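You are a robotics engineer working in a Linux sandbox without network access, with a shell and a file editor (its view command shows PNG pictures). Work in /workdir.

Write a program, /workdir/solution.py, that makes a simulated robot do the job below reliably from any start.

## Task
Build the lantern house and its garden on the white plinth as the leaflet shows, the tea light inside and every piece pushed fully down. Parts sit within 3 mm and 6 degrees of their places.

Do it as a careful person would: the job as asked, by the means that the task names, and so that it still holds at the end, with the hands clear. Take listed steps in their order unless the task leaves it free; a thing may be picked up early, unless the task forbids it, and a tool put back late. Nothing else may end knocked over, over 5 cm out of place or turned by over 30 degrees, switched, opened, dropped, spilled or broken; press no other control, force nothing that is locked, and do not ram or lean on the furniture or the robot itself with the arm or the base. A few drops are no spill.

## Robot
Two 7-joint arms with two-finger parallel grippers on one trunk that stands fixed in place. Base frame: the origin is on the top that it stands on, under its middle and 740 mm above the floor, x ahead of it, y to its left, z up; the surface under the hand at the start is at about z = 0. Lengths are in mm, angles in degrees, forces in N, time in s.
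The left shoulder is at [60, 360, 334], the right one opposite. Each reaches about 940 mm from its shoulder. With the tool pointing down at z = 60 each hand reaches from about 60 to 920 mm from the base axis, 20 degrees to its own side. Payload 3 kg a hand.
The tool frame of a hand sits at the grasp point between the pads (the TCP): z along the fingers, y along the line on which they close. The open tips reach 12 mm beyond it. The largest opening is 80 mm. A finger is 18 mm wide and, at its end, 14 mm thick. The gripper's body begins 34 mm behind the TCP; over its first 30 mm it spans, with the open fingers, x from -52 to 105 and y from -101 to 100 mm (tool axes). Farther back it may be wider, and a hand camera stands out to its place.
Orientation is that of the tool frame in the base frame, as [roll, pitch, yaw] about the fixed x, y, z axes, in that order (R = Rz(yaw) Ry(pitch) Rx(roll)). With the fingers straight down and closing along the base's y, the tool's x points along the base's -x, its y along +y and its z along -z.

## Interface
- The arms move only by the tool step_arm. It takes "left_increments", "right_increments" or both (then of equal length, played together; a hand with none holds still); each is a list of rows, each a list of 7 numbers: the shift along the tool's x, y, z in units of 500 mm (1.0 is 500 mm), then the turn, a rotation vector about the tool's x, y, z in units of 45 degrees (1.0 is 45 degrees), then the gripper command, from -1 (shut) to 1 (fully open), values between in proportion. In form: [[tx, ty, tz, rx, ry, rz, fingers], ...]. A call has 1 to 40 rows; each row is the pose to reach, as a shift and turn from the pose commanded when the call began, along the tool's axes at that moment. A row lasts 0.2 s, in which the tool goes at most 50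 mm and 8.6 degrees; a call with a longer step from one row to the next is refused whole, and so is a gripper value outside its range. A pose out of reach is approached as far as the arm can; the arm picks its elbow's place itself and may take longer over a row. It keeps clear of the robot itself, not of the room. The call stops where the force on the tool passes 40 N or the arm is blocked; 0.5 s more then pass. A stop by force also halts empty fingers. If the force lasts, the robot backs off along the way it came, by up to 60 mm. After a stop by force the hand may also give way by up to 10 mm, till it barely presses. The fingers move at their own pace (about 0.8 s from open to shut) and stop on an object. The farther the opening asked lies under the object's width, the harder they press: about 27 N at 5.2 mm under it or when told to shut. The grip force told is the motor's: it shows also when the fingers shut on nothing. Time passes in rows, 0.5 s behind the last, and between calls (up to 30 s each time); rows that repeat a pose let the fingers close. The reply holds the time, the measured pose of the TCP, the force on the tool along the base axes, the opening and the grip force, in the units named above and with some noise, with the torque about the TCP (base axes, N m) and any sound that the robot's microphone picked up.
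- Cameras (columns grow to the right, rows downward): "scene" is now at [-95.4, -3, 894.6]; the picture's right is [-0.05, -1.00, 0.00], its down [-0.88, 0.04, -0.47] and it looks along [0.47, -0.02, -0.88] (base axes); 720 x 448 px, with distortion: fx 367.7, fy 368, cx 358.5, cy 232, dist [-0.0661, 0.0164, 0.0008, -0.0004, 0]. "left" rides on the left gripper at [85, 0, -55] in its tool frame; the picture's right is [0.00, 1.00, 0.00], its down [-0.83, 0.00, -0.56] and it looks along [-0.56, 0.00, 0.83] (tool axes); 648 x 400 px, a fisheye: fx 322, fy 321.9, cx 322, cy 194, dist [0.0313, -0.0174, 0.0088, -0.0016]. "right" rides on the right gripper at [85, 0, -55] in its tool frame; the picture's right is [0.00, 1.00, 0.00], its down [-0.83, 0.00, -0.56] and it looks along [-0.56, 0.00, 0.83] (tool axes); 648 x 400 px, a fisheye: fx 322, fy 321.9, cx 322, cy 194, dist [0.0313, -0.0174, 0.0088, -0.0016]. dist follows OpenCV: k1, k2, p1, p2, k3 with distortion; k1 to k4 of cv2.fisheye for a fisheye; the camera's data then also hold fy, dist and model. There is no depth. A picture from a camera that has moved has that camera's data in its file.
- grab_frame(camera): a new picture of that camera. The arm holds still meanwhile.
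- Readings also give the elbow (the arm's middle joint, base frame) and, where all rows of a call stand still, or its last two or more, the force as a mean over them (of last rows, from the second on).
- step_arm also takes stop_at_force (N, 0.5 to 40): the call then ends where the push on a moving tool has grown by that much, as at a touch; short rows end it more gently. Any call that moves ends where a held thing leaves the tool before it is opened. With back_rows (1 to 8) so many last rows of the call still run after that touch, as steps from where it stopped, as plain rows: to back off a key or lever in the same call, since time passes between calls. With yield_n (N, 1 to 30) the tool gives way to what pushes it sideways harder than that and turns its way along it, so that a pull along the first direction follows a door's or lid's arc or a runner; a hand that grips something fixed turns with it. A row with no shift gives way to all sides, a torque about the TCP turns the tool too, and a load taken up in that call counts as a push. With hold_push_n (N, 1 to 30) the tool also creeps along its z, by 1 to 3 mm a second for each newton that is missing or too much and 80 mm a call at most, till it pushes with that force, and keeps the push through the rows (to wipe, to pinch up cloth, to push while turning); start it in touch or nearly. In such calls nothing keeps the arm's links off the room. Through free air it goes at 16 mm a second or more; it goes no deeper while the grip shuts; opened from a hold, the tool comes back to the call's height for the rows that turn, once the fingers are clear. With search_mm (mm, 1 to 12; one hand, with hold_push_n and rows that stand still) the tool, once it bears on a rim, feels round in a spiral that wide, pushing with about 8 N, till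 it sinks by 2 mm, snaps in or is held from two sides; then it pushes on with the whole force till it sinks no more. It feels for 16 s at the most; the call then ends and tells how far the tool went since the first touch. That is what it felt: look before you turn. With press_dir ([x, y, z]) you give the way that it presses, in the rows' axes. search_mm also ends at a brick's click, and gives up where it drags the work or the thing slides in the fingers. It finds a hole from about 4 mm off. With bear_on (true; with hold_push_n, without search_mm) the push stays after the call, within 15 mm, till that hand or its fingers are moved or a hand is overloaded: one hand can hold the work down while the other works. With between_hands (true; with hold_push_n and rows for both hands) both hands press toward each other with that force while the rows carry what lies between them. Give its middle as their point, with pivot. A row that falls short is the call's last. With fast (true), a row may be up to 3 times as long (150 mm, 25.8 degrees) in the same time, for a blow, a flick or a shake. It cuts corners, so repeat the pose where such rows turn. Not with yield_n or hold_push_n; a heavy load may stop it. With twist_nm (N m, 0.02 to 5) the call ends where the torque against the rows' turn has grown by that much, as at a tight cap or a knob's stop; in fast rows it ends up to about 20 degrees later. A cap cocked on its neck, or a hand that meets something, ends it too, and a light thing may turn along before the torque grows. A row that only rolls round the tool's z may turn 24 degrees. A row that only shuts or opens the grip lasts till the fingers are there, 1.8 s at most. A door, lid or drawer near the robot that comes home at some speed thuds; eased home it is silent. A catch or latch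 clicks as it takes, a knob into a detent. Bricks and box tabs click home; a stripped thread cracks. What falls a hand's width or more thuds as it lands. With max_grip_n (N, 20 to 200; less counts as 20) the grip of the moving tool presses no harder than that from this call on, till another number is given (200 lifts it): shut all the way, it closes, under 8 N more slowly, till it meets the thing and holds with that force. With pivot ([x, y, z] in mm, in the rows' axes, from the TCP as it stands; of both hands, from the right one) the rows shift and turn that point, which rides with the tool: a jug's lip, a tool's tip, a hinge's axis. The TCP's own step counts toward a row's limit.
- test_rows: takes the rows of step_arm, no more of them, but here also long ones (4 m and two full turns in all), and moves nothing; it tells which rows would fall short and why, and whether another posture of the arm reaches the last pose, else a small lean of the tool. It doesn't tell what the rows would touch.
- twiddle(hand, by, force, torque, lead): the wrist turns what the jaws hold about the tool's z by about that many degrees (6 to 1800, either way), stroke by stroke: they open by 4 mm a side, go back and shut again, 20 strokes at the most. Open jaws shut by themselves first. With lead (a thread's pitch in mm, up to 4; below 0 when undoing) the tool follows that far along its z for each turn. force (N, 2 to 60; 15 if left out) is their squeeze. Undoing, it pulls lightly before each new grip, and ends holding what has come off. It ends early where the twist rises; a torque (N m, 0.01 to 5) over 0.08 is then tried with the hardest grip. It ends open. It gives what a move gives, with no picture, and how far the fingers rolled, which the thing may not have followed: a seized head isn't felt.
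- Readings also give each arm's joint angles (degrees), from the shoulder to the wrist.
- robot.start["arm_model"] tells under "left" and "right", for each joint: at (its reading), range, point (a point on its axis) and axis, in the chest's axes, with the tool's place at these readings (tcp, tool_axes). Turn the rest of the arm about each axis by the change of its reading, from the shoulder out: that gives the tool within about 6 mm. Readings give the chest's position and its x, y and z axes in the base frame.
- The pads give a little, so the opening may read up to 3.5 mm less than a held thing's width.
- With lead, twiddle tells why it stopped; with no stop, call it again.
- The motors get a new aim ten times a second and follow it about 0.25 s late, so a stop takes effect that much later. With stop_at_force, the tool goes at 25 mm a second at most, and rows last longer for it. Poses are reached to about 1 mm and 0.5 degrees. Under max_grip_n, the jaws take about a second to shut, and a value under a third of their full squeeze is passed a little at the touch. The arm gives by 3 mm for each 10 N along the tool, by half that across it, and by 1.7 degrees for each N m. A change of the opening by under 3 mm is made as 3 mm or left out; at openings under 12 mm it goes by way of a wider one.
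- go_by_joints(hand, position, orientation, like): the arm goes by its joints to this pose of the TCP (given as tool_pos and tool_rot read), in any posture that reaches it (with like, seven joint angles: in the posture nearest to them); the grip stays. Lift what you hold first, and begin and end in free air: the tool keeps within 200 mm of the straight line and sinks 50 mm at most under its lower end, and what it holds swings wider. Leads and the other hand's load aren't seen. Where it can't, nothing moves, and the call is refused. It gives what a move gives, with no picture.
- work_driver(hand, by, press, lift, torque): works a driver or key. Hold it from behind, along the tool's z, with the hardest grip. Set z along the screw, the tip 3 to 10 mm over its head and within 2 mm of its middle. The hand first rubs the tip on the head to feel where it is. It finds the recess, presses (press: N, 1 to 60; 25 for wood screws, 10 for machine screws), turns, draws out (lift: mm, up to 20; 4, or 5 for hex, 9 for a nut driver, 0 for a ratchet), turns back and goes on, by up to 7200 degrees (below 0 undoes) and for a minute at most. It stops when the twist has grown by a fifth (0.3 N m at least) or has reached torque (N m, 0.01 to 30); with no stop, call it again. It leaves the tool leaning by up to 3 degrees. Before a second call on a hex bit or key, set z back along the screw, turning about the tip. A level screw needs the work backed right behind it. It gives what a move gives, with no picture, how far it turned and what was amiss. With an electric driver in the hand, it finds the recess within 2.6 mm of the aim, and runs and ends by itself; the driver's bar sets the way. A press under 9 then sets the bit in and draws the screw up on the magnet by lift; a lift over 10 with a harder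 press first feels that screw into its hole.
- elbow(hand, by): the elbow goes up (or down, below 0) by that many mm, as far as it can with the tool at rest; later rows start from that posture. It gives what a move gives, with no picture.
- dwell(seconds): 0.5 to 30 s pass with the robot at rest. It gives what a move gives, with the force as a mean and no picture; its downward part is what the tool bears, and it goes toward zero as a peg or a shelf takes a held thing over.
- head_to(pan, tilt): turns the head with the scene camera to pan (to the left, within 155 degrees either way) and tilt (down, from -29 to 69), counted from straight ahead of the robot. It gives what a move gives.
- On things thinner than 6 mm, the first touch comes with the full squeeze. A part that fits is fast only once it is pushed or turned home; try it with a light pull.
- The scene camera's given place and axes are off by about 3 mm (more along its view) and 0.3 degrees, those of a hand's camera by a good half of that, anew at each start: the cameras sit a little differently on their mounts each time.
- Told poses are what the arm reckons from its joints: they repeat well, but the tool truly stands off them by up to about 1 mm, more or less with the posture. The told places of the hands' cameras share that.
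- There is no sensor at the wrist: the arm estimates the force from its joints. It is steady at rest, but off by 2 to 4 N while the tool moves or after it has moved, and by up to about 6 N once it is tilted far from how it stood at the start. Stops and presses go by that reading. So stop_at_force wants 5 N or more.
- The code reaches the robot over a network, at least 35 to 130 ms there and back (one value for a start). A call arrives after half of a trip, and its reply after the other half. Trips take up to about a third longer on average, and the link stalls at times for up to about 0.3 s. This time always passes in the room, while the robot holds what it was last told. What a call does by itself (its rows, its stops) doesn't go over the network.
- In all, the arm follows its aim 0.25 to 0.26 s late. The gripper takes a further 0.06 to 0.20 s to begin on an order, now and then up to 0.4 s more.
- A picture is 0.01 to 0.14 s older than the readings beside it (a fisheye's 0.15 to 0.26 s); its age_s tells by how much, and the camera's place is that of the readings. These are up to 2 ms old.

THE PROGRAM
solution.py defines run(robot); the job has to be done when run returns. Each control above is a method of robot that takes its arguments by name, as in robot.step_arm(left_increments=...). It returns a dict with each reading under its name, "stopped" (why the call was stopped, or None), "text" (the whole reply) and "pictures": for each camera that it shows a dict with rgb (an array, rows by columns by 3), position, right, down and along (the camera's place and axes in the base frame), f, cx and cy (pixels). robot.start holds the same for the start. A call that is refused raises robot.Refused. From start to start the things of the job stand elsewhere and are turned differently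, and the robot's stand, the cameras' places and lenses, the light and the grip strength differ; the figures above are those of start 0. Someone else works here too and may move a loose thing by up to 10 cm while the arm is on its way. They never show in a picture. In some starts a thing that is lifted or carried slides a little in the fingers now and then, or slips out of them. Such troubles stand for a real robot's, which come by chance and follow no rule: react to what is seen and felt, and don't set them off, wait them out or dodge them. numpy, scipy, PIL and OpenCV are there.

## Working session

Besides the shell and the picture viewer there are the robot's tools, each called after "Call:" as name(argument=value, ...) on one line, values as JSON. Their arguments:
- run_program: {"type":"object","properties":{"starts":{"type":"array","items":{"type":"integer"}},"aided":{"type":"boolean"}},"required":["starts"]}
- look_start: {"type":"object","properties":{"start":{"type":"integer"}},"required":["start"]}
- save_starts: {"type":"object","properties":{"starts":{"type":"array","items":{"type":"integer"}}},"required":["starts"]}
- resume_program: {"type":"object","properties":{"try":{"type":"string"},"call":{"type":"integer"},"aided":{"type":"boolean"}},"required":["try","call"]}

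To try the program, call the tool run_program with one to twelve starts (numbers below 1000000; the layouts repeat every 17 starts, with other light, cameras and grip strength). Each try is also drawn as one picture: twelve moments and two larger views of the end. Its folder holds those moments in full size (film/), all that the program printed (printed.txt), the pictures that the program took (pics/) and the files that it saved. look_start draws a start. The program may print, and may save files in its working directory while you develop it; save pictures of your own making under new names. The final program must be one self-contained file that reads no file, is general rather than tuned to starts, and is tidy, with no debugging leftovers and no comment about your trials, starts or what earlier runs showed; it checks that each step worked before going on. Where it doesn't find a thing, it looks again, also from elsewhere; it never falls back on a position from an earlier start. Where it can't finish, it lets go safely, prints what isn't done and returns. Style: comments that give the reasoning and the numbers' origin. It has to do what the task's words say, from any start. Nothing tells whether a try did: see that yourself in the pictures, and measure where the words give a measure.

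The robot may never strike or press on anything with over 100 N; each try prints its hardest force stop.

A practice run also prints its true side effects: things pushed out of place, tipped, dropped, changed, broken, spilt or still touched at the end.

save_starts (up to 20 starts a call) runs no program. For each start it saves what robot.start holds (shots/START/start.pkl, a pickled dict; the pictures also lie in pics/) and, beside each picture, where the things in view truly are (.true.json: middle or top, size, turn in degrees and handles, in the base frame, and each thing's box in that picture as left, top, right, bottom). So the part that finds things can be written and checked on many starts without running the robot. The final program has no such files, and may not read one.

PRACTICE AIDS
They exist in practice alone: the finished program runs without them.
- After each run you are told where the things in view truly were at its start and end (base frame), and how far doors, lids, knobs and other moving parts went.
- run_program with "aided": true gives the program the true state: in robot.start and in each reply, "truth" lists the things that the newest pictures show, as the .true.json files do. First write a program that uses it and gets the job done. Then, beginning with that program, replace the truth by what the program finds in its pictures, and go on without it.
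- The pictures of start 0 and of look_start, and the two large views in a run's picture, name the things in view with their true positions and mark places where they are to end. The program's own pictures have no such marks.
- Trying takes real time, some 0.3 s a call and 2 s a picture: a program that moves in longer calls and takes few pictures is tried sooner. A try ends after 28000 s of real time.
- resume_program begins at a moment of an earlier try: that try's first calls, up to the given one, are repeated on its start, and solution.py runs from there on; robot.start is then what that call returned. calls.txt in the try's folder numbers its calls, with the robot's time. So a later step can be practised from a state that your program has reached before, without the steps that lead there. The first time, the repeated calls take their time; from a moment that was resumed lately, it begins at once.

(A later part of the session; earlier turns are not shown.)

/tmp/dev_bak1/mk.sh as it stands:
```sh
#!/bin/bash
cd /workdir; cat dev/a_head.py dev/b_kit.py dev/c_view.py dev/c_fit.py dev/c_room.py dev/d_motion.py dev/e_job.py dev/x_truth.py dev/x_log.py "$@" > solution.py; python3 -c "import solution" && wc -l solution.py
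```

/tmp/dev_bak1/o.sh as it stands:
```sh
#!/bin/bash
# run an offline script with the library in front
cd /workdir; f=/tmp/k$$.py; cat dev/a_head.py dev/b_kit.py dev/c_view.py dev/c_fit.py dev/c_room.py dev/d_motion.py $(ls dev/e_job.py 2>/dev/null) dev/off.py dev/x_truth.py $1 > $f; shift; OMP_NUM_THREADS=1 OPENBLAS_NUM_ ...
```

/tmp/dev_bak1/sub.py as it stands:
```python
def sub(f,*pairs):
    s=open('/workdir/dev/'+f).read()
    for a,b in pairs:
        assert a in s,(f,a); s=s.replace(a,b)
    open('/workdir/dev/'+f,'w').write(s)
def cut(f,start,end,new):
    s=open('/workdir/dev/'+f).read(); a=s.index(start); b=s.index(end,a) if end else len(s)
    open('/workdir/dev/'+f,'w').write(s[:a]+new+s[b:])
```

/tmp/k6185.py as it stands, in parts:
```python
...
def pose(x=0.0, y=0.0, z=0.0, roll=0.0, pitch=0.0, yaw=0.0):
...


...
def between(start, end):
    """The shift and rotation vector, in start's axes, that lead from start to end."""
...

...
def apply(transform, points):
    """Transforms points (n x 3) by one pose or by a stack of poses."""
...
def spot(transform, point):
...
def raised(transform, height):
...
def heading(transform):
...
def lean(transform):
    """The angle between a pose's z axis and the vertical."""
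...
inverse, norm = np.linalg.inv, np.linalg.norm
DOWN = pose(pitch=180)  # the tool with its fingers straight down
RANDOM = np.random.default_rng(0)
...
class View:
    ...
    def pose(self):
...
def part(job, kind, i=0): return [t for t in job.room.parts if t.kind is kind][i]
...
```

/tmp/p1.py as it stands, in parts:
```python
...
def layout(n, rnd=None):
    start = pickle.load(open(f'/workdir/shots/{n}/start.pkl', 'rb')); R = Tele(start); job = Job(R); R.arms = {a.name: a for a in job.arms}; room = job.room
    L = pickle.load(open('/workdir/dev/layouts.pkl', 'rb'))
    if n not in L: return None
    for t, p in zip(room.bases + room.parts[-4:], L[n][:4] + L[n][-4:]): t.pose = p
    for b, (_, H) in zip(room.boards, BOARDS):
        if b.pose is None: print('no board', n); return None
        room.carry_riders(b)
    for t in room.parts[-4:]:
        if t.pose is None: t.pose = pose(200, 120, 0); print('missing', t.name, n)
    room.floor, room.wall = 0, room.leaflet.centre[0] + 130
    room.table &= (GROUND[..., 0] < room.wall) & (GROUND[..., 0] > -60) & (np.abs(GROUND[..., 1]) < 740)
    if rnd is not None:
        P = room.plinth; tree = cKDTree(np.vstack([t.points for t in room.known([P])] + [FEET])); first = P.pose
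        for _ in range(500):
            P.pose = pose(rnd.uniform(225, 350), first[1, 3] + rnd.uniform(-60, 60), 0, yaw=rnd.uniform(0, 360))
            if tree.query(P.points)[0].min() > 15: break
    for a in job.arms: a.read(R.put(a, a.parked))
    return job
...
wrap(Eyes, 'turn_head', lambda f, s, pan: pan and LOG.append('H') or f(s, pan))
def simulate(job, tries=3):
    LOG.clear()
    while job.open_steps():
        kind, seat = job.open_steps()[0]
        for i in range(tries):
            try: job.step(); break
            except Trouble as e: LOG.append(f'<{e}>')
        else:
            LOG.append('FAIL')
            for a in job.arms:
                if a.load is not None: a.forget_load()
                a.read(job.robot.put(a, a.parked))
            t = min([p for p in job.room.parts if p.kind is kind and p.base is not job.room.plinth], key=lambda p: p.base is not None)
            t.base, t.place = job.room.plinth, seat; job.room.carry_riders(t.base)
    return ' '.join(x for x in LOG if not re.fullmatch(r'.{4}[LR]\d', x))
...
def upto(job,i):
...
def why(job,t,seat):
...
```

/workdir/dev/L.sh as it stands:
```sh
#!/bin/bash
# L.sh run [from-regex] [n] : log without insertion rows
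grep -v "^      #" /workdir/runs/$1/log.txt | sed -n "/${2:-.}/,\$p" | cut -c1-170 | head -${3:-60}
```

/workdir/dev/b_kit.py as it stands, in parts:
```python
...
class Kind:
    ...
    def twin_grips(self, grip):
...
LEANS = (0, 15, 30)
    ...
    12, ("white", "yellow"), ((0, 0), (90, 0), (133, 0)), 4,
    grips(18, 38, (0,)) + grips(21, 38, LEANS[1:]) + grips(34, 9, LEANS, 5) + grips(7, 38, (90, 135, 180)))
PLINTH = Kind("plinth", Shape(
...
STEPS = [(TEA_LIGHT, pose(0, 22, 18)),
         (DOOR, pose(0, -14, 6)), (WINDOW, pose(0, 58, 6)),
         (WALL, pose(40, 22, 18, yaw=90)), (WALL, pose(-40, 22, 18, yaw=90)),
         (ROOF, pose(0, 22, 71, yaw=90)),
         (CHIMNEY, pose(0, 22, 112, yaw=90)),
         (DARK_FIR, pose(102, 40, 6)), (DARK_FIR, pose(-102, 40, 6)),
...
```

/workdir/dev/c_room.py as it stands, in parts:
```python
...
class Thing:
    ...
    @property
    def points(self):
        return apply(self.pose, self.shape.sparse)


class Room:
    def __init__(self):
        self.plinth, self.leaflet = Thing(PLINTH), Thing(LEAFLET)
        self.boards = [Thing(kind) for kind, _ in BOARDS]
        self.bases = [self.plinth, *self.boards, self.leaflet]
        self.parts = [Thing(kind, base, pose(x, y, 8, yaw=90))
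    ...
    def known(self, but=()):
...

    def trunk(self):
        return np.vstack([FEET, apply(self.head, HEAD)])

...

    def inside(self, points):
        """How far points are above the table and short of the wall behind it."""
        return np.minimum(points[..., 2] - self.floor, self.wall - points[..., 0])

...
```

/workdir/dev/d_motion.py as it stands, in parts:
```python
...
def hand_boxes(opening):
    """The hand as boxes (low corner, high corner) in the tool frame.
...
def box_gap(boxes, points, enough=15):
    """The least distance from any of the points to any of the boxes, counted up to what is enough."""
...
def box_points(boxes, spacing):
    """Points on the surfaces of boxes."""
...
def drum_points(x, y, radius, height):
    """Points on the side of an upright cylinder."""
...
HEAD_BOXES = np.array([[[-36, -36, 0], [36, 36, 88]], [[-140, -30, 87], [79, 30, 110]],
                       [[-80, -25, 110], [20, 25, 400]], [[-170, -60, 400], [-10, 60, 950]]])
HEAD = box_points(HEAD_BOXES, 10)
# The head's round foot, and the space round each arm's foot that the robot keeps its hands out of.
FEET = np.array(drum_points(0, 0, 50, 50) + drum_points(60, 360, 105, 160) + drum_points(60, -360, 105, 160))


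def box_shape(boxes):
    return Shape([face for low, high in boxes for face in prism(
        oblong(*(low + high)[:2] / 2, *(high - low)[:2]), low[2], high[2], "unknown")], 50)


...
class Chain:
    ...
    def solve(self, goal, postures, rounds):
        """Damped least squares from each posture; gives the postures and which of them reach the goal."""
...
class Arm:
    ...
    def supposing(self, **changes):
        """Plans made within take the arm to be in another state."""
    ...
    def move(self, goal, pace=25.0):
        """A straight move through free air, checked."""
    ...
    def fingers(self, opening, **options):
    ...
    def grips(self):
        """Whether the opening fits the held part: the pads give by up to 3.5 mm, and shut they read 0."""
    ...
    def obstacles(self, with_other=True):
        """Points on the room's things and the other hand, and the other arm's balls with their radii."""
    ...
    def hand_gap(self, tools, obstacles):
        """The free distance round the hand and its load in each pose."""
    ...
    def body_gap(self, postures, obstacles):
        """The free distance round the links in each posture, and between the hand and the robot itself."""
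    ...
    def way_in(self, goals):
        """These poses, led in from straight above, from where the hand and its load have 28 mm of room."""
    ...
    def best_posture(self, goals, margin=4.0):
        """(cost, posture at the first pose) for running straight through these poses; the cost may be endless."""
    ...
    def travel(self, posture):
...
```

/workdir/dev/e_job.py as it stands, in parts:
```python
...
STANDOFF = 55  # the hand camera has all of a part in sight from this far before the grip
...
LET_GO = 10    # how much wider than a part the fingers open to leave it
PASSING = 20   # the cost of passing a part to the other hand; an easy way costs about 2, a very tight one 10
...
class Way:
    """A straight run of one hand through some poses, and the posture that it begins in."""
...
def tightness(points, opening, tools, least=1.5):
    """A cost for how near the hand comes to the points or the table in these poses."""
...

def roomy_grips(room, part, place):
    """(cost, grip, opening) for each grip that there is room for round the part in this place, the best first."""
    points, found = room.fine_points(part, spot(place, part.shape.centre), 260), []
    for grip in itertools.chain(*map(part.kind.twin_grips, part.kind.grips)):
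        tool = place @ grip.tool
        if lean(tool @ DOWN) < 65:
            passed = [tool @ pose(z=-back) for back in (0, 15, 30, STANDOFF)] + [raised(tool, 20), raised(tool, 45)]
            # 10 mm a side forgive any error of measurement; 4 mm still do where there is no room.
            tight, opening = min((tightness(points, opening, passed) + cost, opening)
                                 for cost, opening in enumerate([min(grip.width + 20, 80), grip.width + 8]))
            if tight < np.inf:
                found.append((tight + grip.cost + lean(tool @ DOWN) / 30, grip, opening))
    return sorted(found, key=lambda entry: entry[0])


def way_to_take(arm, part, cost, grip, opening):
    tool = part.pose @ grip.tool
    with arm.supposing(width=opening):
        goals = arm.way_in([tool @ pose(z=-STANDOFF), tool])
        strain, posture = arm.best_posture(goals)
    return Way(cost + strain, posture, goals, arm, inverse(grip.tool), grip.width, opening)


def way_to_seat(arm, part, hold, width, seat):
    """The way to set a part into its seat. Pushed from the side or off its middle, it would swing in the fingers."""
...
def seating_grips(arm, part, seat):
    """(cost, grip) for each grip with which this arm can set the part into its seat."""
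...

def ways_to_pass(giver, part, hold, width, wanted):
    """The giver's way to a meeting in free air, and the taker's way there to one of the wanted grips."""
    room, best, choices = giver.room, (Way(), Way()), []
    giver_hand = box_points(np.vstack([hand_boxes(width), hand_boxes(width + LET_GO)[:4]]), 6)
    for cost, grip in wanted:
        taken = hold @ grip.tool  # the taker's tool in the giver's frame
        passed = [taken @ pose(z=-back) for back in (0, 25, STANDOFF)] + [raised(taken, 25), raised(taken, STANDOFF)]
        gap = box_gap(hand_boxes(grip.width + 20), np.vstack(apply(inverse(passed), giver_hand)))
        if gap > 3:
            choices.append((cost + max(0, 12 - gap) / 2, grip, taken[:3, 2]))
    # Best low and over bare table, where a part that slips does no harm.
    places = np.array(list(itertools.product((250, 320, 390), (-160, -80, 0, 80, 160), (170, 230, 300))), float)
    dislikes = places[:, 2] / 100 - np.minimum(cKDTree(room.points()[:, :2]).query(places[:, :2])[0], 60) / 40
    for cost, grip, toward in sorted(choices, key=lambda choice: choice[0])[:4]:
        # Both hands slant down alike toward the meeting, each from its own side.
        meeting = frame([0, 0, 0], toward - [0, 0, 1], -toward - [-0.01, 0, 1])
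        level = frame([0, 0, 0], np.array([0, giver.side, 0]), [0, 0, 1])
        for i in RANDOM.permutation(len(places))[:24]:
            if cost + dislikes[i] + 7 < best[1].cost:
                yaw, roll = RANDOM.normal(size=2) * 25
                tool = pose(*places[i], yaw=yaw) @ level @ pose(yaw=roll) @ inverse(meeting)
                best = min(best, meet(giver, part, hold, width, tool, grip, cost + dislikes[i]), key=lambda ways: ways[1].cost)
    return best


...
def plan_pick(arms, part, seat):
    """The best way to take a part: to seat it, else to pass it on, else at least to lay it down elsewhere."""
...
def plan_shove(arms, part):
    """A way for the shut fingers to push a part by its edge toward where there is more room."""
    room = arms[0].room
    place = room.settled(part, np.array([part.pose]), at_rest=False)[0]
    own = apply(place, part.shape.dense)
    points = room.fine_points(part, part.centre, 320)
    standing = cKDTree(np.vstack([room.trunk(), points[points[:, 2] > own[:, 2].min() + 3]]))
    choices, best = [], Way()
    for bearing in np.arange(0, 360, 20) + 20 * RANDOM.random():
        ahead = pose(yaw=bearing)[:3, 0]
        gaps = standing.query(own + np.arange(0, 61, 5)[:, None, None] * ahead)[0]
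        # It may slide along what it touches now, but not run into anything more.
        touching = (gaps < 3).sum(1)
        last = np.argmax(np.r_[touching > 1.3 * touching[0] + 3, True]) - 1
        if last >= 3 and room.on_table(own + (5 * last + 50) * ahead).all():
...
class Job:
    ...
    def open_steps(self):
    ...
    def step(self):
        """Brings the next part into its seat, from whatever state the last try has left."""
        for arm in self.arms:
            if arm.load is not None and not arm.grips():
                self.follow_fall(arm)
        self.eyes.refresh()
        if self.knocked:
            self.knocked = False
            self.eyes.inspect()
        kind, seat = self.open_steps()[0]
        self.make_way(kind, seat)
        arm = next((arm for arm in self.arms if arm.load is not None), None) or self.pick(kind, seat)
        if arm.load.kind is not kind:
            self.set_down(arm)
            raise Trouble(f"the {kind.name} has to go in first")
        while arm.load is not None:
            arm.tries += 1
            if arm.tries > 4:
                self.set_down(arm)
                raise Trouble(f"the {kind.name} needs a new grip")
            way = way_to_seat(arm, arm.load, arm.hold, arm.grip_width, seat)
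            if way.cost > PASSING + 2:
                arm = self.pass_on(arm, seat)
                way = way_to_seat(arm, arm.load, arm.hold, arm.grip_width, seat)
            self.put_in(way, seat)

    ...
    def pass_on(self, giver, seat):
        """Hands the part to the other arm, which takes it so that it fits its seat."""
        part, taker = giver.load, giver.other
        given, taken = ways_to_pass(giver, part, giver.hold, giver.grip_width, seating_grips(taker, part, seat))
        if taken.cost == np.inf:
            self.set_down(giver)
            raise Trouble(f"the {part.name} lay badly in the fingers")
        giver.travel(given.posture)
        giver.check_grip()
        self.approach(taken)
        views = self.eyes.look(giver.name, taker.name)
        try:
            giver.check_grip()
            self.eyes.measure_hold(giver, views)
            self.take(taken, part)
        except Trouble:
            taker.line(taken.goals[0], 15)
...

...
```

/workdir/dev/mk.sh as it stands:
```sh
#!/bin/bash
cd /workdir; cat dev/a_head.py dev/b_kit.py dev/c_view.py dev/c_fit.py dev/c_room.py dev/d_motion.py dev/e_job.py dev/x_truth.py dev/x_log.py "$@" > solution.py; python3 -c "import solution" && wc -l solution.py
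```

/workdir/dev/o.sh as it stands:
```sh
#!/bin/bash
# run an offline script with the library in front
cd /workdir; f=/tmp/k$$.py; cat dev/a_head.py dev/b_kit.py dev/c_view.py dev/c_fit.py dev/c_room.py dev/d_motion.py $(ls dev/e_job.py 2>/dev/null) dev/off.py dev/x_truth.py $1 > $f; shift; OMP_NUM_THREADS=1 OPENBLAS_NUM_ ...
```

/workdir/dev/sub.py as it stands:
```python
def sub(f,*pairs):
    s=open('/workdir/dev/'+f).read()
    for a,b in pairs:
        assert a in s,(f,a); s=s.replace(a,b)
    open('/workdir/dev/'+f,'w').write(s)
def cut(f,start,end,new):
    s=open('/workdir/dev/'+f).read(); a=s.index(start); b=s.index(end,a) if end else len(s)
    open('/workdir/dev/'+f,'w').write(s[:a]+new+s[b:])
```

```bash
cd /workdir; cat > /tmp/x.py <<'E'

def experiment(robot):
    import re
    job = Job(robot); L, R = job.arms; room = job.room
    for a in job.arms: a.move(raised(a.tool, max(0, 370 - a.tool[2, 3])))
    for a in job.arms: a.travel(a.parked)
    room.floor = 130
    for a in job.arms:
        print(a.chain.point[0])
        a.fingers(24)
        for b in (-90, -60, -30, 0, 30, 60, 90):
            for yaw, tilt in ((90, 0), (-90, 0), (180, 0), (180, -15)):
                at = lambda r, z: pose(60, 360 * a.side, 0, yaw=b) @ pose(r, 0, z, pitch=tilt) @ pose(yaw=yaw) @ DOWN
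                c, q = a.best_posture([at(300, 170)], 5)
                if q is None: print(a.name, b, yaw, 'none'); continue
                try: a.travel(q)
                except Trouble as e: print(e); continue
                out = []
                for z in (0, 40, 70):
                    rs = list(range(240, 90, -5))
                    goals = [at(300, z), at(270, z)] + [at(r, z) for r in rs]
                    rows = [[*(between(a.tool, g) / [500, 500, 500, 45, 45, 45]).tolist(), -0.4] for g in goals]
                    t = robot.r.test_rows(**{a.name + '_increments': rows})['text']
                    m = re.search(r'\(row (\d+): (.*?); short by ([\d.]+)', t)
                    out.append((z, rs[max(int(m[1]) - 3, 0)] + float(m[3]), m[2].replace('the arm would meet', '')[:18]) if m else None)
                print(a.name, b, yaw, tilt, out)
        a.travel(a.parked)
E
dev/mk.sh /tmp/x.py
```

```text
2244 solution.py
```

Call:
run_program(starts=[32], aided=true)

```text
start 32: the program ran to its end; ended at 302 s after 232 calls; force stops 0; side effects: none; picture: runs/029_start32/film.png
truly, at the start (base frame, mm): house plinth middle [296.0, 82.0, 11.0], turned -88.0 degrees; battery tea light middle [193.0, 426.0, 27.0], turned -35.0 degrees; door gable middle [390.0, 345.0, 62.0], turned -90.0 degrees; window gable middle [455.0, 345.0, 62.0], turned -90.0 degrees; side wall middle [260.0, 345.0, 36.0], turned -90.0 degrees; dark fir half middle [325.0, 475.0, 47.0], turned -90.0 degrees; pale fir half middle [390.0, -285.0, 48.0], turned -90.0 degrees; picket fence middle [260.0, -285.0, 28.0], turned -90.0 degrees; side wall middle [325.0, 345.0, 36.0], turned -90.0 degrees; dark fir half middle [390.0, 475.0, 47.0],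 turned -90.0 degrees; pale fir half middle [450.0, -285.0, 48.0], turned -90.0 degrees; picket fence middle [320.0, -285.0, 28.0], turned -90.0 degrees; house roof middle [390.0, -160.0, 41.0], turned -90.0 degrees; brick chimney middle [274.0, -198.0, 30.0], turned -114.0 degrees; wooden snowman middle [255.0, -120.0, 43.0], turned -90.0 degrees; house leaflet middle [580.0, 95.0, 133.0], turned -90.0 degrees
truly, at the end (base frame, mm): house plinth middle [296.0, 82.0, 11.0], turned -88.0 degrees; battery tea light middle [193.0, 426.0, 27.0], turned -35.0 degrees; door gable middle [390.0, 345.0, 62.0], turned -90.0 degrees; window gable middle [455.0, 345.0, 62.0], turned -90.0 degrees; side wall middle [260.0, 345.0, 36.0], turned -90.0 degrees; dark fir half middle [325.0, 475.0, 47.0], turned -90.0 degrees; pale fir half middle [390.0, -285.0, 48.0], turned -90.0 degrees; picket fence middle [260.0, -285.0, 28.0], turned -90.0 degrees; side wall middle [325.0, 345.0, 36.0], turned -90.0 degrees; dark fir half middle [390.0, 475.0, 47.0], turned -90.0 degrees; pale fir half middle [450.0, -285.0, 48.0], turned -90.0 degrees; picket fence middle [320.0, -285.0, 28.0], turned -90.0 degrees; house roof middle [390.0, -160.0, 41.0], turned -90.0 degrees; brick chimney middle [274.0, -198.0, 30.0], turned -114.0 degrees; wooden snowman middle [255.0, -120.0, 43.0], turned -90.0 degrees; parts board middle [330.0, 400.0, 10.0], turned -90.0 degrees
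right 90 180 none
```

```bash
cd /workdir; cut -c1-170 runs/029_start32/log.txt | grep -v REFUSED | sed "s/ the robot's body/body/g; s/at its end//g"
```

```text
[ 59.9 360.1 334.2]
left -90 90 none
left -90 -90 none
left -90 180 none
left -90 180 none
left -60 90 0 [(0, 205.0, "body"), (40, 206.0, "body"), (70, 245.0, 'joint 4 ')]
left -60 -90 0 [(0, 209.0, "body"), (40, 209.0, "body"), (70, 260.0, "body")]
left -60 180 0 [(0, 157.0, "body"), (40, 157.0, "body"), (70, 248.0, 'joint 4, 7 at its ')]
left -60 180 -15 [(0, 198.0, "body"), (40, 256.0, "body"), (70, 259.0, "body")]
left -30 90 0 [(0, 205.0, "body"), (40, 205.0, "body"), (70, 245.0, 'joint 4 ')]
left -30 -90 0 [(0, 209.0, "body"), (40, 209.0, "body"), (70, 259.0, "body")]
left -30 180 0 [(0, 158.0, "body"), (40, 157.0, "body"), (70, 248.0, 'joint 4, 7 at its ')]
left -30 180 none
left 0 90 0 [(0, 203.0, "body"), (40, 203.0, "body"), (70, 245.0, 'joint 4 ')]
left 0 -90 0 [(0, 207.0, "body"), (40, 207.0, 'joint 4, 6 at its '), (70, 245.0, 'joint 4 ')]
left 0 180 0 [(0, 240.0, "body"), (40, 155.0, "body"), (70, 262.0, "body")]
left 0 180 -15 [(0, 187.0, "body"), (40, 238.0, "body"), (70, 252.0, "body")]
left 30 90 0 [(0, 199.0, "body"), (40, 199.0, "body"), (70, 245.0, 'joint 4 ')]
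left 30 -90 0 [(0, 203.0, "body"), (40, 203.0, "body"), (70, 245.0, 'joint 4 ')]
left 30 180 0 [(0, 152.0, "body"), (40, 151.0, "body"), (70, 264.0, "body")]
left 30 180 -15 [(0, 183.0, "body"), (40, 238.0, "body"), (70, 273.0, 'joint 1 ')]
left 60 90 0 [(0, 194.0, "body"), (40, 194.0, "body"), (70, 244.0, 'joint 4 ')]
left 60 -90 0 [(0, 198.0, "body"), (40, 198.0, "body"), (70, 245.0, 'joint 4 ')]
left 60 180 0 [(0, 239.0, "body"), (40, 146.0, "body"), (70, 264.0, "body")]
left 60 180 -15 [(0, 179.0, "body"), (40, 305.0, "body"), (70, 280.0, "body")]
left 90 90 0 [(0, 191.0, "body"), (40, 191.0, "body"), (70, 244.0, 'joint 4 ')]
left 90 -90 0 [(0, 195.0, "body"), (40, 195.0, "body"), (70, 246.0, 'joint 4 ')]
left 90 180 0 [(0, 143.0, "body"), (40, 143.0, "body"), (70, 249.0, 'joint 4, 7 at its ')]
left 90 180 -15 [(0, 365.0, 'joint 1, 5 at its '), (40, 325.0, 'joint 1, 5 at its '), (70, 295.0, 'joint 1, 5 at its ')]
[  60.1 -359.9  334.2]
right -90 90 0 [(0, 194.0, "body"), (40, 194.0, "body"), (70, 261.0, 'joint 1, 4 at its ')]
right -90 -90 0 [(0, 190.0, "body"), (40, 190.0, "body"), (70, 245.0, 'joint 4 ')]
right -90 180 0 [(0, 143.0, "body"), (40, 143.0, "body"), (70, 248.0, 'joint 4, 7 at its ')]
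right -90 180 -15 [(0, 235.0, "body"), (40, 259.0, "body"), (70, 256.0, "body")]
right -60 90 0 [(0, 197.0, "body"), (40, 197.0, "body"), (70, 244.0, 'joint 4 ')]
right -60 -90 0 [(0, 194.0, "body"), (40, 196.0, 'joint 1, 4 at its '), (70, 245.0, 'joint 4 ')]
right -60 180 0 [(0, 146.0, "body"), (40, 146.0, "body"), (70, 260.0, "body")]
right -60 180 -15 [(0, 234.0, "body"), (40, 258.0, "body"), (70, 258.0, "body")]
right -30 90 0 [(0, 201.0, "body"), (40, 201.0, "body"), (70, 244.0, 'joint 4 ')]
right -30 -90 0 [(0, 199.0, "body"), (40, 198.0, "body"), (70, 244.0, 'joint 4 ')]
right -30 180 0 [(0, 151.0, "body"), (40, 150.0, "body"), (70, 260.0, "body")]
right -30 180 -15 [(0, 183.0, "body"), (40, 237.0, "body"), (70, 255.0, "body")]
right 0 90 0 [(0, 206.0, "body"), (40, 206.0, "body"), (70, 245.0, 'joint 4 ')]
right 0 -90 0 [(0, 203.0, "body"), (40, 203.0, "body"), (70, 244.0, 'joint 4 ')]
right 0 180 0 [(0, 154.0, "body"), (40, 154.0, "body"), (70, 264.0, "body")]
right 0 180 -15 [(0, 234.0, "body"), (40, 258.0, "body"), (70, 256.0, "body")]
right 30 90 0 [(0, 209.0, "body"), (40, 209.0, "body"), (70, 245.0, 'joint 4 ')]
right 30 -90 0 [(0, 206.0, "body"), (40, 206.0, "body"), (70, 246.0, 'joint 4 ')]
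right 30 180 0 [(0, 157.0, "body"), (40, 157.0, "body"), (70, 264.0, "body")]
right 30 180 -15 [(0, 190.0, "body"), (40, 238.0, "body"), (70, 255.0, "body")]
right 60 90 0 [(0, 209.0, "body"), (40, 208.0, "body"), (70, 265.0, 'joint 1, 4 at its ')]
right 60 -90 0 [(0, 205.0, "body"), (40, 205.0, "body"), (70, 245.0, 'joint 4 ')]
right 60 180 0 [(0, 158.0, "body"), (40, 157.0, "body"), (70, 248.0, 'joint 4, 7 at its ')]
right 60 180 -15 [(0, 198.0, "body"), (40, 256.0, "body"), (70, 259.0, "body")]
right 90 90 none
right 90 -90 none
right 90 180 none
right 90 180 none
```

```bash
cd /workdir; PYTHONPATH=dev python3 - <<'E'
from sub import *
sub('d_motion.py',("drum_points(60, 360, 105, 160) + drum_points(60, -360, 105, 160)","drum_points(66, 354, 97, 160) + drum_points(66, -354, 97, 160)"))
E
cat > /tmp/t.py <<'E'
for n in (15,9,6):
  job=layout(n); room=job.room; t=room.parts[-1]; print(t.centre)
  ch=roomy_grips(room,t,t.pose); print(len(ch))
  for c,g,o in ch[:12]:
    tool=t.pose@g.tool; out=[]
    for arm in job.arms:
        with arm.supposing(width=o):
            goals=arm.way_in([tool@pose(z=-STANDOFF),tool]); cc=arm.best_posture(goals)[0]
            Q,ok=arm.chain.solve(tool,RANDOM.uniform(arm.chain.low,arm.chain.high,(300,7)),50)
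            out.append(f'{arm.name[0]} c{cc:.0f} n{ok.sum()} gap{arm.body_gap(Q[ok],arm.obstacles()).max() if ok.any() else -99:.0f} h{arm.hand_gap(goals[0][None],arm.obstacles())[0]:.0f}')
    print(f'{c:.1f} w{g.width} o{o} lean {lean(tool@DOWN):.0f} to {np.degrees(np.arctan2(-tool[1,2],-tool[0,2])):.0f} cam {heading(tool):.0f}',out)
E
cat /tmp/simw.py /tmp/t.py > /tmp/p1.py; dev/o.sh /tmp/p1.py
```

```text
[193.03 424.78  26.  ]
4
2.1 w38 o58 lean 14 to 10 cam 13 ['l cinf n84 gap8 h36', 'r cinf n0 gap-99 h36']
6.7 w9 o29 lean 14 to 43 cam 43 ['l cinf n69 gap14 h30', 'r cinf n0 gap-99 h29']
6.8 w9 o29 lean 29 to 74 cam 72 ['l cinf n37 gap4 h32', 'r cinf n0 gap-99 h32']
7.0 w9 o29 lean 14 to 10 cam 13 ['l cinf n46 gap15 h30', 'r cinf n0 gap-99 h30']
[245.02 504.42  26.23]
72
0.0 w38 o58 lean 1 to -174 cam -179 ['l c11 n153 gap36 h42', 'r cinf n0 gap-99 h42']
0.0 w38 o58 lean 1 to -174 cam -89 ['l c10 n161 gap41 h41', 'r cinf n0 gap-99 h41']
0.0 w38 o58 lean 1 to -174 cam 1 ['l c10 n154 gap64 h42', 'r cinf n0 gap-99 h42']
0.0 w38 o58 lean 1 to -174 cam 91 ['l c10 n172 gap41 h41', 'r cinf n0 gap-99 h41']
0.0 w38 o58 lean 1 to -174 cam 121 ['l c10 n171 gap26 h31', 'r cinf n0 gap-99 h31']
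0.0 w38 o58 lean 1 to -174 cam 151 ['l c10 n138 gap29 h33', 'r cinf n0 gap-99 h33']
0.5 w38 o58 lean 14 to 1 cam -179 ['l c5 n169 gap53 h45', 'r cinf n0 gap-99 h45']
0.5 w38 o58 lean 14 to 1 cam 1 ['l c6 n189 gap62 h28', 'r cinf n0 gap-99 h28']
0.5 w38 o58 lean 14 to -30 cam 151 ['l c8 n157 gap36 h44', 'r cinf n0 gap-99 h44']
0.5 w38 o58 lean 15 to -61 cam 122 ['l c12 n167 gap25 h31', 'r cinf n0 gap-99 h31']
0.5 w38 o58 lean 15 to 94 cam -89 ['l c6 n175 gap50 h43', 'r cinf n0 gap-99 h43']
0.5 w38 o58 lean 15 to 94 cam 91 ['l c7 n172 gap50 h43', 'r cinf n0 gap-99 h43']
[214.43 374.83  27.21]
0
```

```bash
cd /workdir; dev/L.sh 024_start23 "== .*tea" 22;  dev/L.sh 019_start6 "== .*tea" 12
```

```text
== #57 tea light t=138.1 cpu=58
  aim left True 4.7s
  aim left True 4.0s
  locate* tea light [63, 66] True [s0.93 c0.59 g0.15 e0.75] [212.9 375.4  25.4] yaw -1 lean 1 TRUE d [-2.1 -0.6 -1.6] tilt 0 [3.6 3.4 3.6] 2.6s
  locate tea light [63, 66] True [s0.90 c0.58 g0.14 e0.76] [212.7 375.4  25.2] yaw -4 lean 1 TRUE d [-2.3 -0.6 -1.8] tilt 0 [3.6] 0.2s
  plan 19.3 ('left', 38, 58, 15, 2) 4.3s
Trying again, as the left arm finds no free way.
== #67 tea light t=175.9 cpu=77
  aim left True 4.1s
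  aim left True 4.3s
  locate* tea light [73, 76] True [s0.92 c0.57 g0.09 e0.72] [213.8 375.8  26.5] yaw -2 lean 1 TRUE d [-1.2 -0.2 -0.5] tilt 0 [3.4 3.4 3.4] 6.3s
  locate tea light [73, 76] True [s0.92 c0.58 g0.11 e0.71] [214.4 375.6  27.1] yaw -1 lean 1 TRUE d [-0.6 -0.4  0.1] tilt 0 [3.4 3.4] 0.4s
  plan 14.7 ('right', 9, 29, 15, 2) 6.1s
  locate tea light [73, 76, 83] True [s0.93 c0.62 g0.16 e0.79] [214.1 375.4  26.2] yaw 0 lean 1 TRUE d [-0.9 -0.6 -0.8] tilt 0 [3.9] 0.2s
  #86 take w 8.0 [s0.92 c0.72 g0.29 e0.88]
  hold tea light [94, 95] [s0.80 c0.87 g0.31 e0.75] [-0.5  0.7 -1.6 -0.2  0.2  0.2] w 8.0 TRUE d [ 0.  -0.3  1. ] tilt 1
    #98 step_arm ['stopped in row 2 (right hand): the force on the tool changed by as much as was asked; the commanded pose now l']
  confirm tea light [104, 105] True [s0.90 c0.84 g0.20 e0.77] [-0.   0.9 -0.1 -0.  -0.   1. ] 0.9 TRUE d [ 0.5 -0.7  0.1] tilt 0
== #106 door gable t=262.8 cpu=104
  locate door gable [112] True [s0.91 c0.79 g0.70 e0.68] [ 0.1  0.5  0.1  0.  -0.   0. ] 0.5 TRUE d [-0.4 -0.6 -0. ] tilt 0 dyaw 0.0
  plan 3.9 ('right', 4, 24, 0, 3) 2.6s
  locate door gable [112, 119] True [s0.92 c0.82 g0.72 e0.68] [ 0.   0.2  0.2  0.  -0.   0.1] 0.3 TRUE d [ 0.5 -0.3 -0.1] tilt 0 dyaw 0.1
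== #38 tea light t=81.0 cpu=19
  locate* tea light [43, 46] True [s0.91 c0.60 g0.07 e0.82] [213.8 375.9  27.3] yaw -10 lean 1 TRUE d [-1.2 -0.1  0.3] tilt 0 [3.8 3.7 3.3] 1.8s
  plan 21.1 ('left', 38, 46, 30, 3) 7.9s
  locate tea light [43, 46, 53] True [s0.95 c0.69 g0.15 e0.86] [214.4 375.7  27. ] yaw 1 lean 1 TRUE d [-0.6 -0.3  0. ] tilt 0 [4.3] 0.2s
  #56 take w 35.9 [s0.93 c0.93 g0.43 e0.93]
    #57 step_arm ['left hand out of reach, approached as far as the arm can: row 2 (row 2: joint 4 at its end (1 is at the should']
    #58 step_arm ['left hand out of reach, approached as far as the arm can: row 1 (row 1: joint 4 at its end (1 is at the should']
    #59 REFUSED go_by_joints: it found no way there; nothing moved
REFUSED left [ 86.6  57.9 -74.1 173.8  90.1  83.9 -21.2] [ 23.3  49.7 -67.  156.6  57.1  93.1 -61. ] [ -9.8 -40.7  -7.4 145.5  -4.9  75.    0.7]
  hold tea light [67, 68] [s0.92 c0.92 g0.21 e0.76] [ 0.4 -0.6 -0.7 -1.5  0.1 -0.9] w 35.9 TRUE d [-1.2 -0.4 -0.3] tilt 2
  confirm tea light [78, 79] [s0.94 c0.89 g0.26 e0.82] [-0.8  0.9 -0.3  0.7  0.2 -0.8] TRUE d [-2.8  0.2  0.3] tilt 0
== #80 door gable t=162.7 cpu=39
```

```bash
cd /workdir; PYTHONPATH=dev python3 - <<'E'
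from sub import *
cut('d_motion.py',"HEAD = box_points","\n\ndef box_shape",'''HEAD = np.vstack([box_points(HEAD_BOXES, 10), drum_points(0, 0, 50, 50)])
# The space round each arm's foot that the robot itself keeps its hands out of, as test_rows tells it.
FEET = np.array(drum_points(66, 354, 97, 120) + drum_points(66, -354, 97, 120))
''')
cut('c_room.py',"    def trunk(self):","    def inside(",'''    def points(self):
        return np.vstack([apply(self.head, HEAD)] + [thing.points for thing in self.known() if not thing.held])

    def fine_points(self, but, place, radius):
        things = [apply(thing.pose, thing.shape.dense) for thing in self.known([but])]
        points = np.vstack([apply(self.head, HEAD), FEET, *things])
        return points[norm(points - place, axis=1) < radius]

''')
sub('e_job.py',("np.vstack([room.trunk(), points","np.vstack([FEET, points"))
sub('b_kit.py',("grips(21, 38, LEANS[1:]) + grips(34, 9, LEANS, 5)","grips(20, 38, (7,)) + grips(21, 38, LEANS[1:]) + grips(34, 9, (0, 7, 15, 30), 5)\n   "))
sub('t_sim.py',("+ [FEET]","+ [FEET, HEAD]"))
E
sed 's/^if __name__.*/if False:/' dev/t_sim.py > /tmp/sim0.py; cat /tmp/sim0.py dev/t_why.py > /tmp/simw.py; sed -i 's/(15,9,6)/(15,6)/' /tmp/t.py; cat /tmp/simw.py /tmp/t.py > /tmp/p1.py; dev/o.sh /tmp/p1.py
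```

```text
[193.03 424.78  26.  ]
4
2.1 w38 o58 lean 14 to 10 cam 13 ['l c23 n84 gap8 h46', 'r cinf n0 gap-99 h40']
6.7 w9 o29 lean 14 to 43 cam 43 ['l c13 n69 gap14 h33', 'r cinf n0 gap-99 h33']
6.8 w9 o29 lean 29 to 74 cam 72 ['l cinf n37 gap4 h34', 'r cinf n0 gap-99 h34']
7.0 w9 o29 lean 14 to 10 cam 13 ['l c18 n46 gap15 h39', 'r cinf n0 gap-99 h39']
[214.43 374.83  27.21]
1
7.6 w9 o29 lean 6 to 40 cam 37 ['l cinf n72 gap7 h33', 'r cinf n130 gap-8 h16']
```

```bash
cd /workdir; cat > /tmp/t.py <<'E'
job=layout(6); room=job.room; t=room.parts[-1]; print(t.centre)
obs=[('feet',FEET)]+[(x.name[:4],apply(x.pose,x.shape.dense)) for x in room.known([t]) if norm(x.centre-t.centre)<200]
res=[]
for yaw in range(0,360,10):
  for flip in (0,180):
    for h,w in ((20,38),(34,9)):
      for ln in (0,7,15,22,30):
        tool=pose(*t.pose[:3,3],yaw=yaw)@pose(0,0,h,pitch=ln)@DOWN@pose(yaw=flip)
        passed = [tool @ pose(z=-back) for back in (0, 15, 30, STANDOFF)] + [raised(tool, 20), raised(tool, 45)]
        b=hand_boxes(w+8); b[:2,1,2]-=3
        g={n:box_gap(b,np.vstack(apply(inverse(passed),p))) for n,p in obs}
        g=[(round(box_gap(b,np.vstack(apply(inverse(passed),p))),1),n) for n,p in obs]
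        if min(g)[0]>0: res.append((sorted(g)[:2],yaw,flip,w,ln))
for x in sorted(res)[::-1][:25]: print(x)
E
cat /tmp/simw.py /tmp/t.py > /tmp/p1.py; dev/o.sh /tmp/p1.py | sed 's/np.float64//g'
```

```text
[214.43 374.83  27.21]
([((7.4), 'feet'), ((8.8), 'side')], 50, 180, 9, 22)
([((6.6), 'dark'), ((11.3), 'side')], 0, 180, 9, 15)
([((5.5), 'side'), ((9.4), 'hous')], 50, 180, 9, 30)
([((5.2), 'feet'), ((11.4), 'side')], 0, 180, 9, 7)
([((5.1), 'feet'), ((7.0), 'dark')], 0, 180, 38, 7)
([((4.4), 'dark'), ((9.7), 'side')], 0, 180, 9, 22)
([((4.3), 'dark'), ((9.4), 'hous')], 0, 180, 38, 15)
([((2.8), 'feet'), ((3.6), 'dark')], 40, 180, 9, 7)
([((2.4), 'feet'), ((11.7), 'side')], 50, 180, 9, 15)
([((1.2), 'feet'), ((1.5), 'dark')], 190, 0, 9, 0)
([((1.2), 'feet'), ((1.5), 'dark')], 10, 180, 9, 0)
([((0.5), 'dark'), ((4.4), 'side')], 0, 180, 38, 22)
([((0.5), 'dark'), ((4.3), 'side')], 0, 180, 9, 30)
([((0.5), 'dark'), ((1.2), 'feet')], 190, 0, 38, 0)
([((0.5), 'dark'), ((1.2), 'feet')], 10, 180, 38, 0)
([((0.4), 'side'), ((2.6), 'feet')], 350, 180, 9, 7)
([((0.3), 'side'), ((3.8), 'feet')], 330, 180, 9, 7)
([((0.3), 'side'), ((3.1), 'feet')], 340, 180, 9, 7)
([((0.2), 'feet'), ((8.3), 'dark')], 220, 0, 9, 0)
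([((0.2), 'feet'), ((8.3), 'dark')], 40, 180, 9, 0)
```

```bash
cd /workdir; PYTHONPATH=dev python3 - <<'E'
from sub import *
cut('e_job.py',"def roomy_grips","def way_to_take",'''def roomy_grips(room, part, place, turns=(0,)):
    """(cost, grip, opening) for each grip that there is room for round the part in this place, the best first."""
    points, found = room.fine_points(part, spot(place, part.shape.centre), 260), []
    for turn, grip in itertools.product(turns, itertools.chain(*map(part.kind.twin_grips, part.kind.grips))):
        grip = replace(grip, tool=pose(yaw=turn) @ grip.tool)
        tool = place @ grip.tool
        if lean(tool @ DOWN) < 65:
            passed = [tool @ pose(z=-back) for back in (0, 15, 30, STANDOFF)] + [raised(tool, 20), raised(tool, 45)]
            # 10 mm a side forgive any error of measurement; 4 mm still do where there is no room.
            tight, opening = min((tightness(points, opening, passed) + cost, opening)
                                 for cost, opening in enumerate([min(grip.width + 20, 80), grip.width + 8]))
            if tight < np.inf:
                found.append((tight + grip.cost + lean(tool @ DOWN) / 30, grip, opening))
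    if part.kind.turns > 2 and len(found) < 15 and len(turns) == 1:  # a round part in a tight spot: every 5 degrees
        return roomy_grips(room, part, place, range(0, 30, 5))
    return sorted(found, key=lambda entry: entry[0])


''')
E
cat > /tmp/t.py <<'E'
for n in (15,6,9,1,4,14):
  job=layout(n); room=job.room; t=room.parts[-1]; t0=time.time(); ch=roomy_grips(room,t,t.pose); t1=time.time()
  w=plan_pick(job.arms,t,STEPS[0][1]); print(n,t.centre,len(ch),f'{t1-t0:.1f} {time.time()-t1:.1f}s',w.cost,w.arm and (w.arm.name,w.width,w.opening,lean(w.hold@DOWN),w.posture))
E
cat /tmp/simw.py /tmp/t.py > /tmp/p1.py; dev/o.sh /tmp/p1.py
```

```text
15 [193.03 424.78  26.  ] 29 10.1 16.2s 20.663043353347977 ('left', 38, 58, np.float64(14.999999999999945), array([  47.26,   18.13,  -72.5 ,  160.77, -156.34,  -28.39,  -45.89]))
6 [214.43 374.83  27.21] 16 9.7 13.7s 9.911871063706787 ('right', 38, 58, np.float64(14.999999999999945), array([ 38.11,  81.15,  68.92,  64.35, -58.23,  72.46, -82.53]))
9 [245.02 504.42  26.23] 118 1.5 26.2s 8.380296884839618 ('left', 38, 58, np.float64(30.000000000000004), array([-47.44,   1.52,  18.57, 163.28, -19.88,  43.45,  -9.51]))
1 [217.27 242.9   25.76] 22 1.1 6.7s 7.67273203096587 ('right', 38, 58, np.float64(14.99999999999997), array([ 42.77,  35.07,  29.71, 120.3 , -60.91,  20.47, -59.83]))
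4 [167.08 158.64  25.76] 82 1.7 11.8s 4.797308356520828 ('right', 38, 58, np.float64(14.99999999999997), array([ 43.61,  24.8 ,  31.11, 134.81, -57.51,  21.51,  88.02]))
14 [152.26 110.45  20.31] 136 0.9 39.9s 3.4856517090314414 ('right', 38, 58, np.float64(7.000000000000024), array([ 18.81,  34.65,  54.89, 134.22, -45.46,  38.53,  19.03]))
```

```bash
cd /workdir; (timeout 1200 dev/o.sh dev/t_sim.py '[4,10,14,6]' > /tmp/a.txt 2>&1 &  timeout 1200 dev/o.sh dev/t_sim.py '[15,13,16,9]' > /tmp/b.txt 2>&1; wait); cat /tmp/a.txt /tmp/b.txt
```

```text
Still running in the background as job /tmp/bash_jobs.1000/e3fbcd5cb28b (pid 7081).
```

```bash
cat /tmp/a.txt /tmp/b.txt
```

```text
4 [247. -52.] 179 149s ~ chimR14 darkR12 paleR19 ~ pickR13 ~
10 [ 234. -103.] -86 148s ~ chimR10 paleR12 ~ pickR27 ~ ~ H pickR12
14 [257. -65.] -16 184s ~ pickR20 pickL10 ~ ~ ~ snowL23 PASS_ON
6 [287.  27.] -167 176s tea R10 ~ ~ pickR11
15 [297.  81.] -88 143s tea L20 sideR56 PASS_ON SET_DOWN ~ <the side wall lay badly in the fingers> sideR51 PASS_ON SET_DOWN <the side wall lay badly in the fingers> ~ pickR13
13 [ 247. -112.] -173 228s tea R11 ~ sideL13 ~ chimR10 darkL14 ~ paleR52 PASS_ON SET_DOWN <the pale fir half lay badly in the fingers> paleR19 PASS_ON SET_DOWN <the pale fir half lay badly in the fingers> paleR50 PASS_ON SET_DOWN <the pale fir half lay badly in the fingers> FAIL pickR14 ~ snowR22 PASS_ON ~
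16 [262.  27.] 15 134s darkR12 ~ ~ snowR21 PASS_ON
9 [280. 101.] -145 191s tea L10 ~ ~ sideL14 ~ ~ ~ <the left arm finds no free way> ~ pickR14 ~ ~ pickR10 ~ snowL20 PASS_ON ~
```

```bash
cd /workdir; PYTHONPATH=dev python3 - <<'E'
from sub import *
cut('e_job.py',"def ways_to_pass","    # Best low and over",'''def clear_grips(hold, width, wanted):
    """Those of the wanted grips that keep clear of a hand that holds the part so, the best first."""
    holder, found = box_points(np.vstack([hand_boxes(width), hand_boxes(width + LET_GO)[:4]]), 6), []
    for cost, grip in wanted:
        taken = hold @ grip.tool  # the taker's tool in the holder's frame
        passed = [taken @ pose(z=-back) for back in (0, 25, STANDOFF)] + [raised(taken, 25), raised(taken, STANDOFF)]
        gap = box_gap(hand_boxes(grip.width + 20), np.vstack(apply(inverse(passed), holder)))
        if gap > 3:
            found.append((cost + max(0, 12 - gap) / 2, grip))
    return sorted(found, key=lambda entry: entry[0])


def offering_grips(kind, wanted):
    """(cost, grip) for each grip that leaves one of the wanted grips free for the other hand."""
    return [(cost + grip.cost, twin) for grip in kind.grips
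            for cost, _ in clear_grips(inverse(grip.tool), grip.width, wanted)[:1] for twin in kind.twin_grips(grip)]


def ways_to_pass(giver, part, hold, width, wanted):
    """The giver's way to a meeting in free air, and the taker's way there to one of the wanted grips."""
    room, best = giver.room, (Way(), Way())
''')
sub('e_job.py',("""    for cost, grip, toward in sorted(choices, key=lambda choice: choice[0])[:4]:
        # Both hands slant down alike toward the meeting, each from its own side.
""","""    for cost, grip in clear_grips(hold, width, wanted)[:6]:
        # Both hands slant down alike toward the meeting, each from its own side.
        toward = (hold @ grip.tool)[:3, 2]
"""),
("""            if way.cost > PASSING + 2:
                arm = self.pass_on(arm, seat)
                way = way_to_seat(arm, arm.load, arm.hold, arm.grip_width, seat)
""","""            for limit in (PASSING + 2, 3 * PASSING):  # it may have to go there and back
                if way.cost > limit:
                    arm = self.pass_on(arm, seat)
                    way = way_to_seat(arm, arm.load, arm.hold, arm.grip_width, seat)
"""),
('''so that it fits its seat."""
        part, taker = giver.load, giver.other
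        given, taken = ways_to_pass(giver, part, giver.hold, giver.grip_width, seating_grips(taker, part, seat))
''','''so as to seat it, else so as to hand it back."""
        part, taker = giver.load, giver.other
        given, taken = ways_to_pass(giver, part, giver.hold, giver.grip_width, seating_grips(taker, part, seat))
        if taken.cost == np.inf:
            wanted = offering_grips(part.kind, seating_grips(giver, part, seat))
            given, taken = ways_to_pass(giver, part, giver.hold, giver.grip_width, wanted)
'''))
sub('t_sim.py',("def simulate(job, tries=3):","def simulate(job, tries=3, left=0):"),("    while job.open_steps():","    while len(job.open_steps()) > left:"))
E
sed 's/^if __name__.*/if False:/' dev/t_sim.py > /tmp/sim0.py; cat /tmp/sim0.py dev/t_why.py > /tmp/simw.py
cat > /tmp/t.py <<'E'
job=layout(15); upto(job,3); t0=time.time(); print(simulate(job,left=9),time.time()-t0)
E
cat > /tmp/t2.py <<'E'
for i in (9,10):
    job=layout(13); t,seat=upto(job,i); why(job,t,seat); print(t.centre)
    for c,g,o in roomy_grips(job.room,t,t.pose): print(f'{c:.1f} w{g.width} lean{lean(t.pose@g.tool@DOWN):.0f}',[round(way_to_take(a,t,c,g,o).cost,1) for a in job.arms],end='; ')
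    print()
E
cat /tmp/simw.py /tmp/t.py > /tmp/p1.py; cat /tmp/simw.py /tmp/t2.py > /tmp/p2.py; dev/o.sh /tmp/p1.py > /tmp/a.txt 2>&1 & dev/o.sh /tmp/p2.py 2>&1 | sed 's/np.float64//g' ; wait; cat /tmp/a.txt
```

```text
pale fir half [ 150.85 -164.4 ] -83
  w 32 x 0 sl 0 lean to -172 cam -173 t0.0 l cinf n125 gap24 up276 h11 | r cinf n96 gap36 up96 h30
  w 32 x 0 sl 15 lean to 7 cam -173 t2.3 l c4 n111 gap17 up276 h22 | r cinf n38 gap17 up96 h30
  w 32 x 0 sl 15 lean to -173 cam -173 t0.0 l cinf n100 gap-14 up276 h1 | r cinf n133 gap6 up96 h31
[ 403.97 -485.84   48.  ]
0.0 w32 lean0 [(inf), (3.1)]; 0.0 w32 lean0 [(inf), (2.6)]; 0.5 w32 lean15 [(inf), (2.8)]; 0.5 w32 lean15 [(inf), (4.3)]; 0.5 w32 lean15 [(inf), (4.1)]; 1.0 w32 lean30 [(inf), (5.1)]; 1.1 w32 lean30 [(inf), (2.8)]; 1.5 w4 lean0 [(inf), (4.0)]; 1.5 w4 lean0 [(inf), (3.8)]; 1.5 w4 lean0 [(inf), (4.3)]; 1.5 w4 lean0 [(inf), (4.1)]; 1.5 w4 lean0 [(inf), (4.1)]; 1.5 w4 lean0 [(inf), (4.3)]; 2.5 w4 lean30 [(inf), (4.4)]; 2.5 w4 lean30 [(inf), (4.3)]; 2.5 w4 lean30 [(inf), (4.4)]; 2.5 w4 lean30 [(inf), (5.6)]; 2.5 w4 lean30 [(inf), (8.1)]; 2.5 w4 lean30 [(inf), (5.9)]; 2.5 w4 lean30 [(inf), (3.1)]; 2.5 w4 lean30 [(inf), (3.1)]; 2.5 w4 lean30 [(inf), (3.1)]; 2.5 w4 lean30 [(inf), (3.8)]; 2.5 w4 lean30 [(inf), (3.8)]; 2.5 w4 lean30 [(inf), (3.8)]; 2.6 w32 lean30 [(inf), (6.7)]; 3.5 w4 lean60 [(inf), (4.8)]; 3.5 w4 lean60 [(inf), (4.7)]; 3.5 w4 lean60 [(inf), (4.7)]; 3.5 w4 lean60 [(inf), (4.1)]; 3.5 w4 lean60 [(inf), (4.1)]; 3.5 w4 lean60 [(inf), (4.2)]; 
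pale fir half [ 353.34 -139.64] -83
  w 32 x 0 sl 0 lean to -172 cam 7 t0.0 l c1 n117 gap50 up96 h31 | r c3 n181 gap50 up96 h31
  w 32 x 0 sl 15 lean to -173 cam 7 t2.3 l c2 n124 gap17 up96 h31 | r c5 n163 gap17 up96 h31
  w 32 x 0 sl 15 lean to 7 cam 7 t0.0 l c1 n116 gap156 up96 h30 | r c2 n127 gap156 up96 h30
  w 32 x 0 sl 30 lean to 7 cam -173 t0.0 l c1 n137 gap140 up96 h30 | r c1 n126 gap140 up96 h30
  w 32 x 0 sl 30 lean to 7 cam 7 t0.0 l c1 n115 gap140 up96 h30 | r c1 n113 gap140 up96 h30
[ 463.84 -481.9    48.  ]
0.0 w32 lean0 [(inf), (2.5)]; 0.0 w32 lean0 [(inf), (1.1)]; 0.5 w32 lean15 [(inf), (1.0)]; 0.5 w32 lean15 [(inf), (2.3)]; 0.5 w32 lean15 [(inf), (3.8)]; 0.5 w32 lean15 [(inf), (2.8)]; 1.0 w32 lean30 [(inf), (2.7)]; 1.0 w32 lean30 [(inf), (3.8)]; 1.0 w32 lean30 [(inf), (4.3)]; 1.5 w4 lean0 [(inf), (2.7)]; 1.5 w4 lean0 [(inf), (2.4)]; 1.5 w4 lean0 [(inf), (3.0)]; 1.5 w4 lean0 [(inf), (2.6)]; 1.5 w4 lean0 [(inf), (2.8)]; 1.5 w4 lean0 [(inf), (2.9)]; 2.5 w4 lean30 [(inf), (3.5)]; 2.5 w4 lean30 [(inf), (3.5)]; 2.5 w4 lean30 [(inf), (3.5)]; 2.5 w4 lean30 [(inf), (4.5)]; 2.5 w4 lean30 [(inf), (4.5)]; 2.5 w4 lean30 [(inf), (4.6)]; 2.5 w4 lean30 [(inf), (3.1)]; 2.5 w4 lean30 [(inf), (3.1)]; 2.5 w4 lean30 [(inf), (3.1)]; 2.5 w4 lean30 [(inf), (3.7)]; 2.5 w4 lean30 [(inf), (3.7)]; 2.5 w4 lean30 [(inf), (3.7)]; 2.6 w32 lean30 [(inf), (5.6)]; 3.5 w4 lean60 [(inf), (4.4)]; 3.5 w4 lean60 [(inf), (4.4)]; 3.5 w4 lean60 [(inf), (4.4)]; 3.5 w4 lean60 [(inf), (4.2)]; 3.5 w4 lean60 [(inf), (4.2)]; 3.5 w4 lean60 [(inf), (4.2)]; 
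sideR56 PASS_ON ~ PASS_ON 18.414262533187866
```

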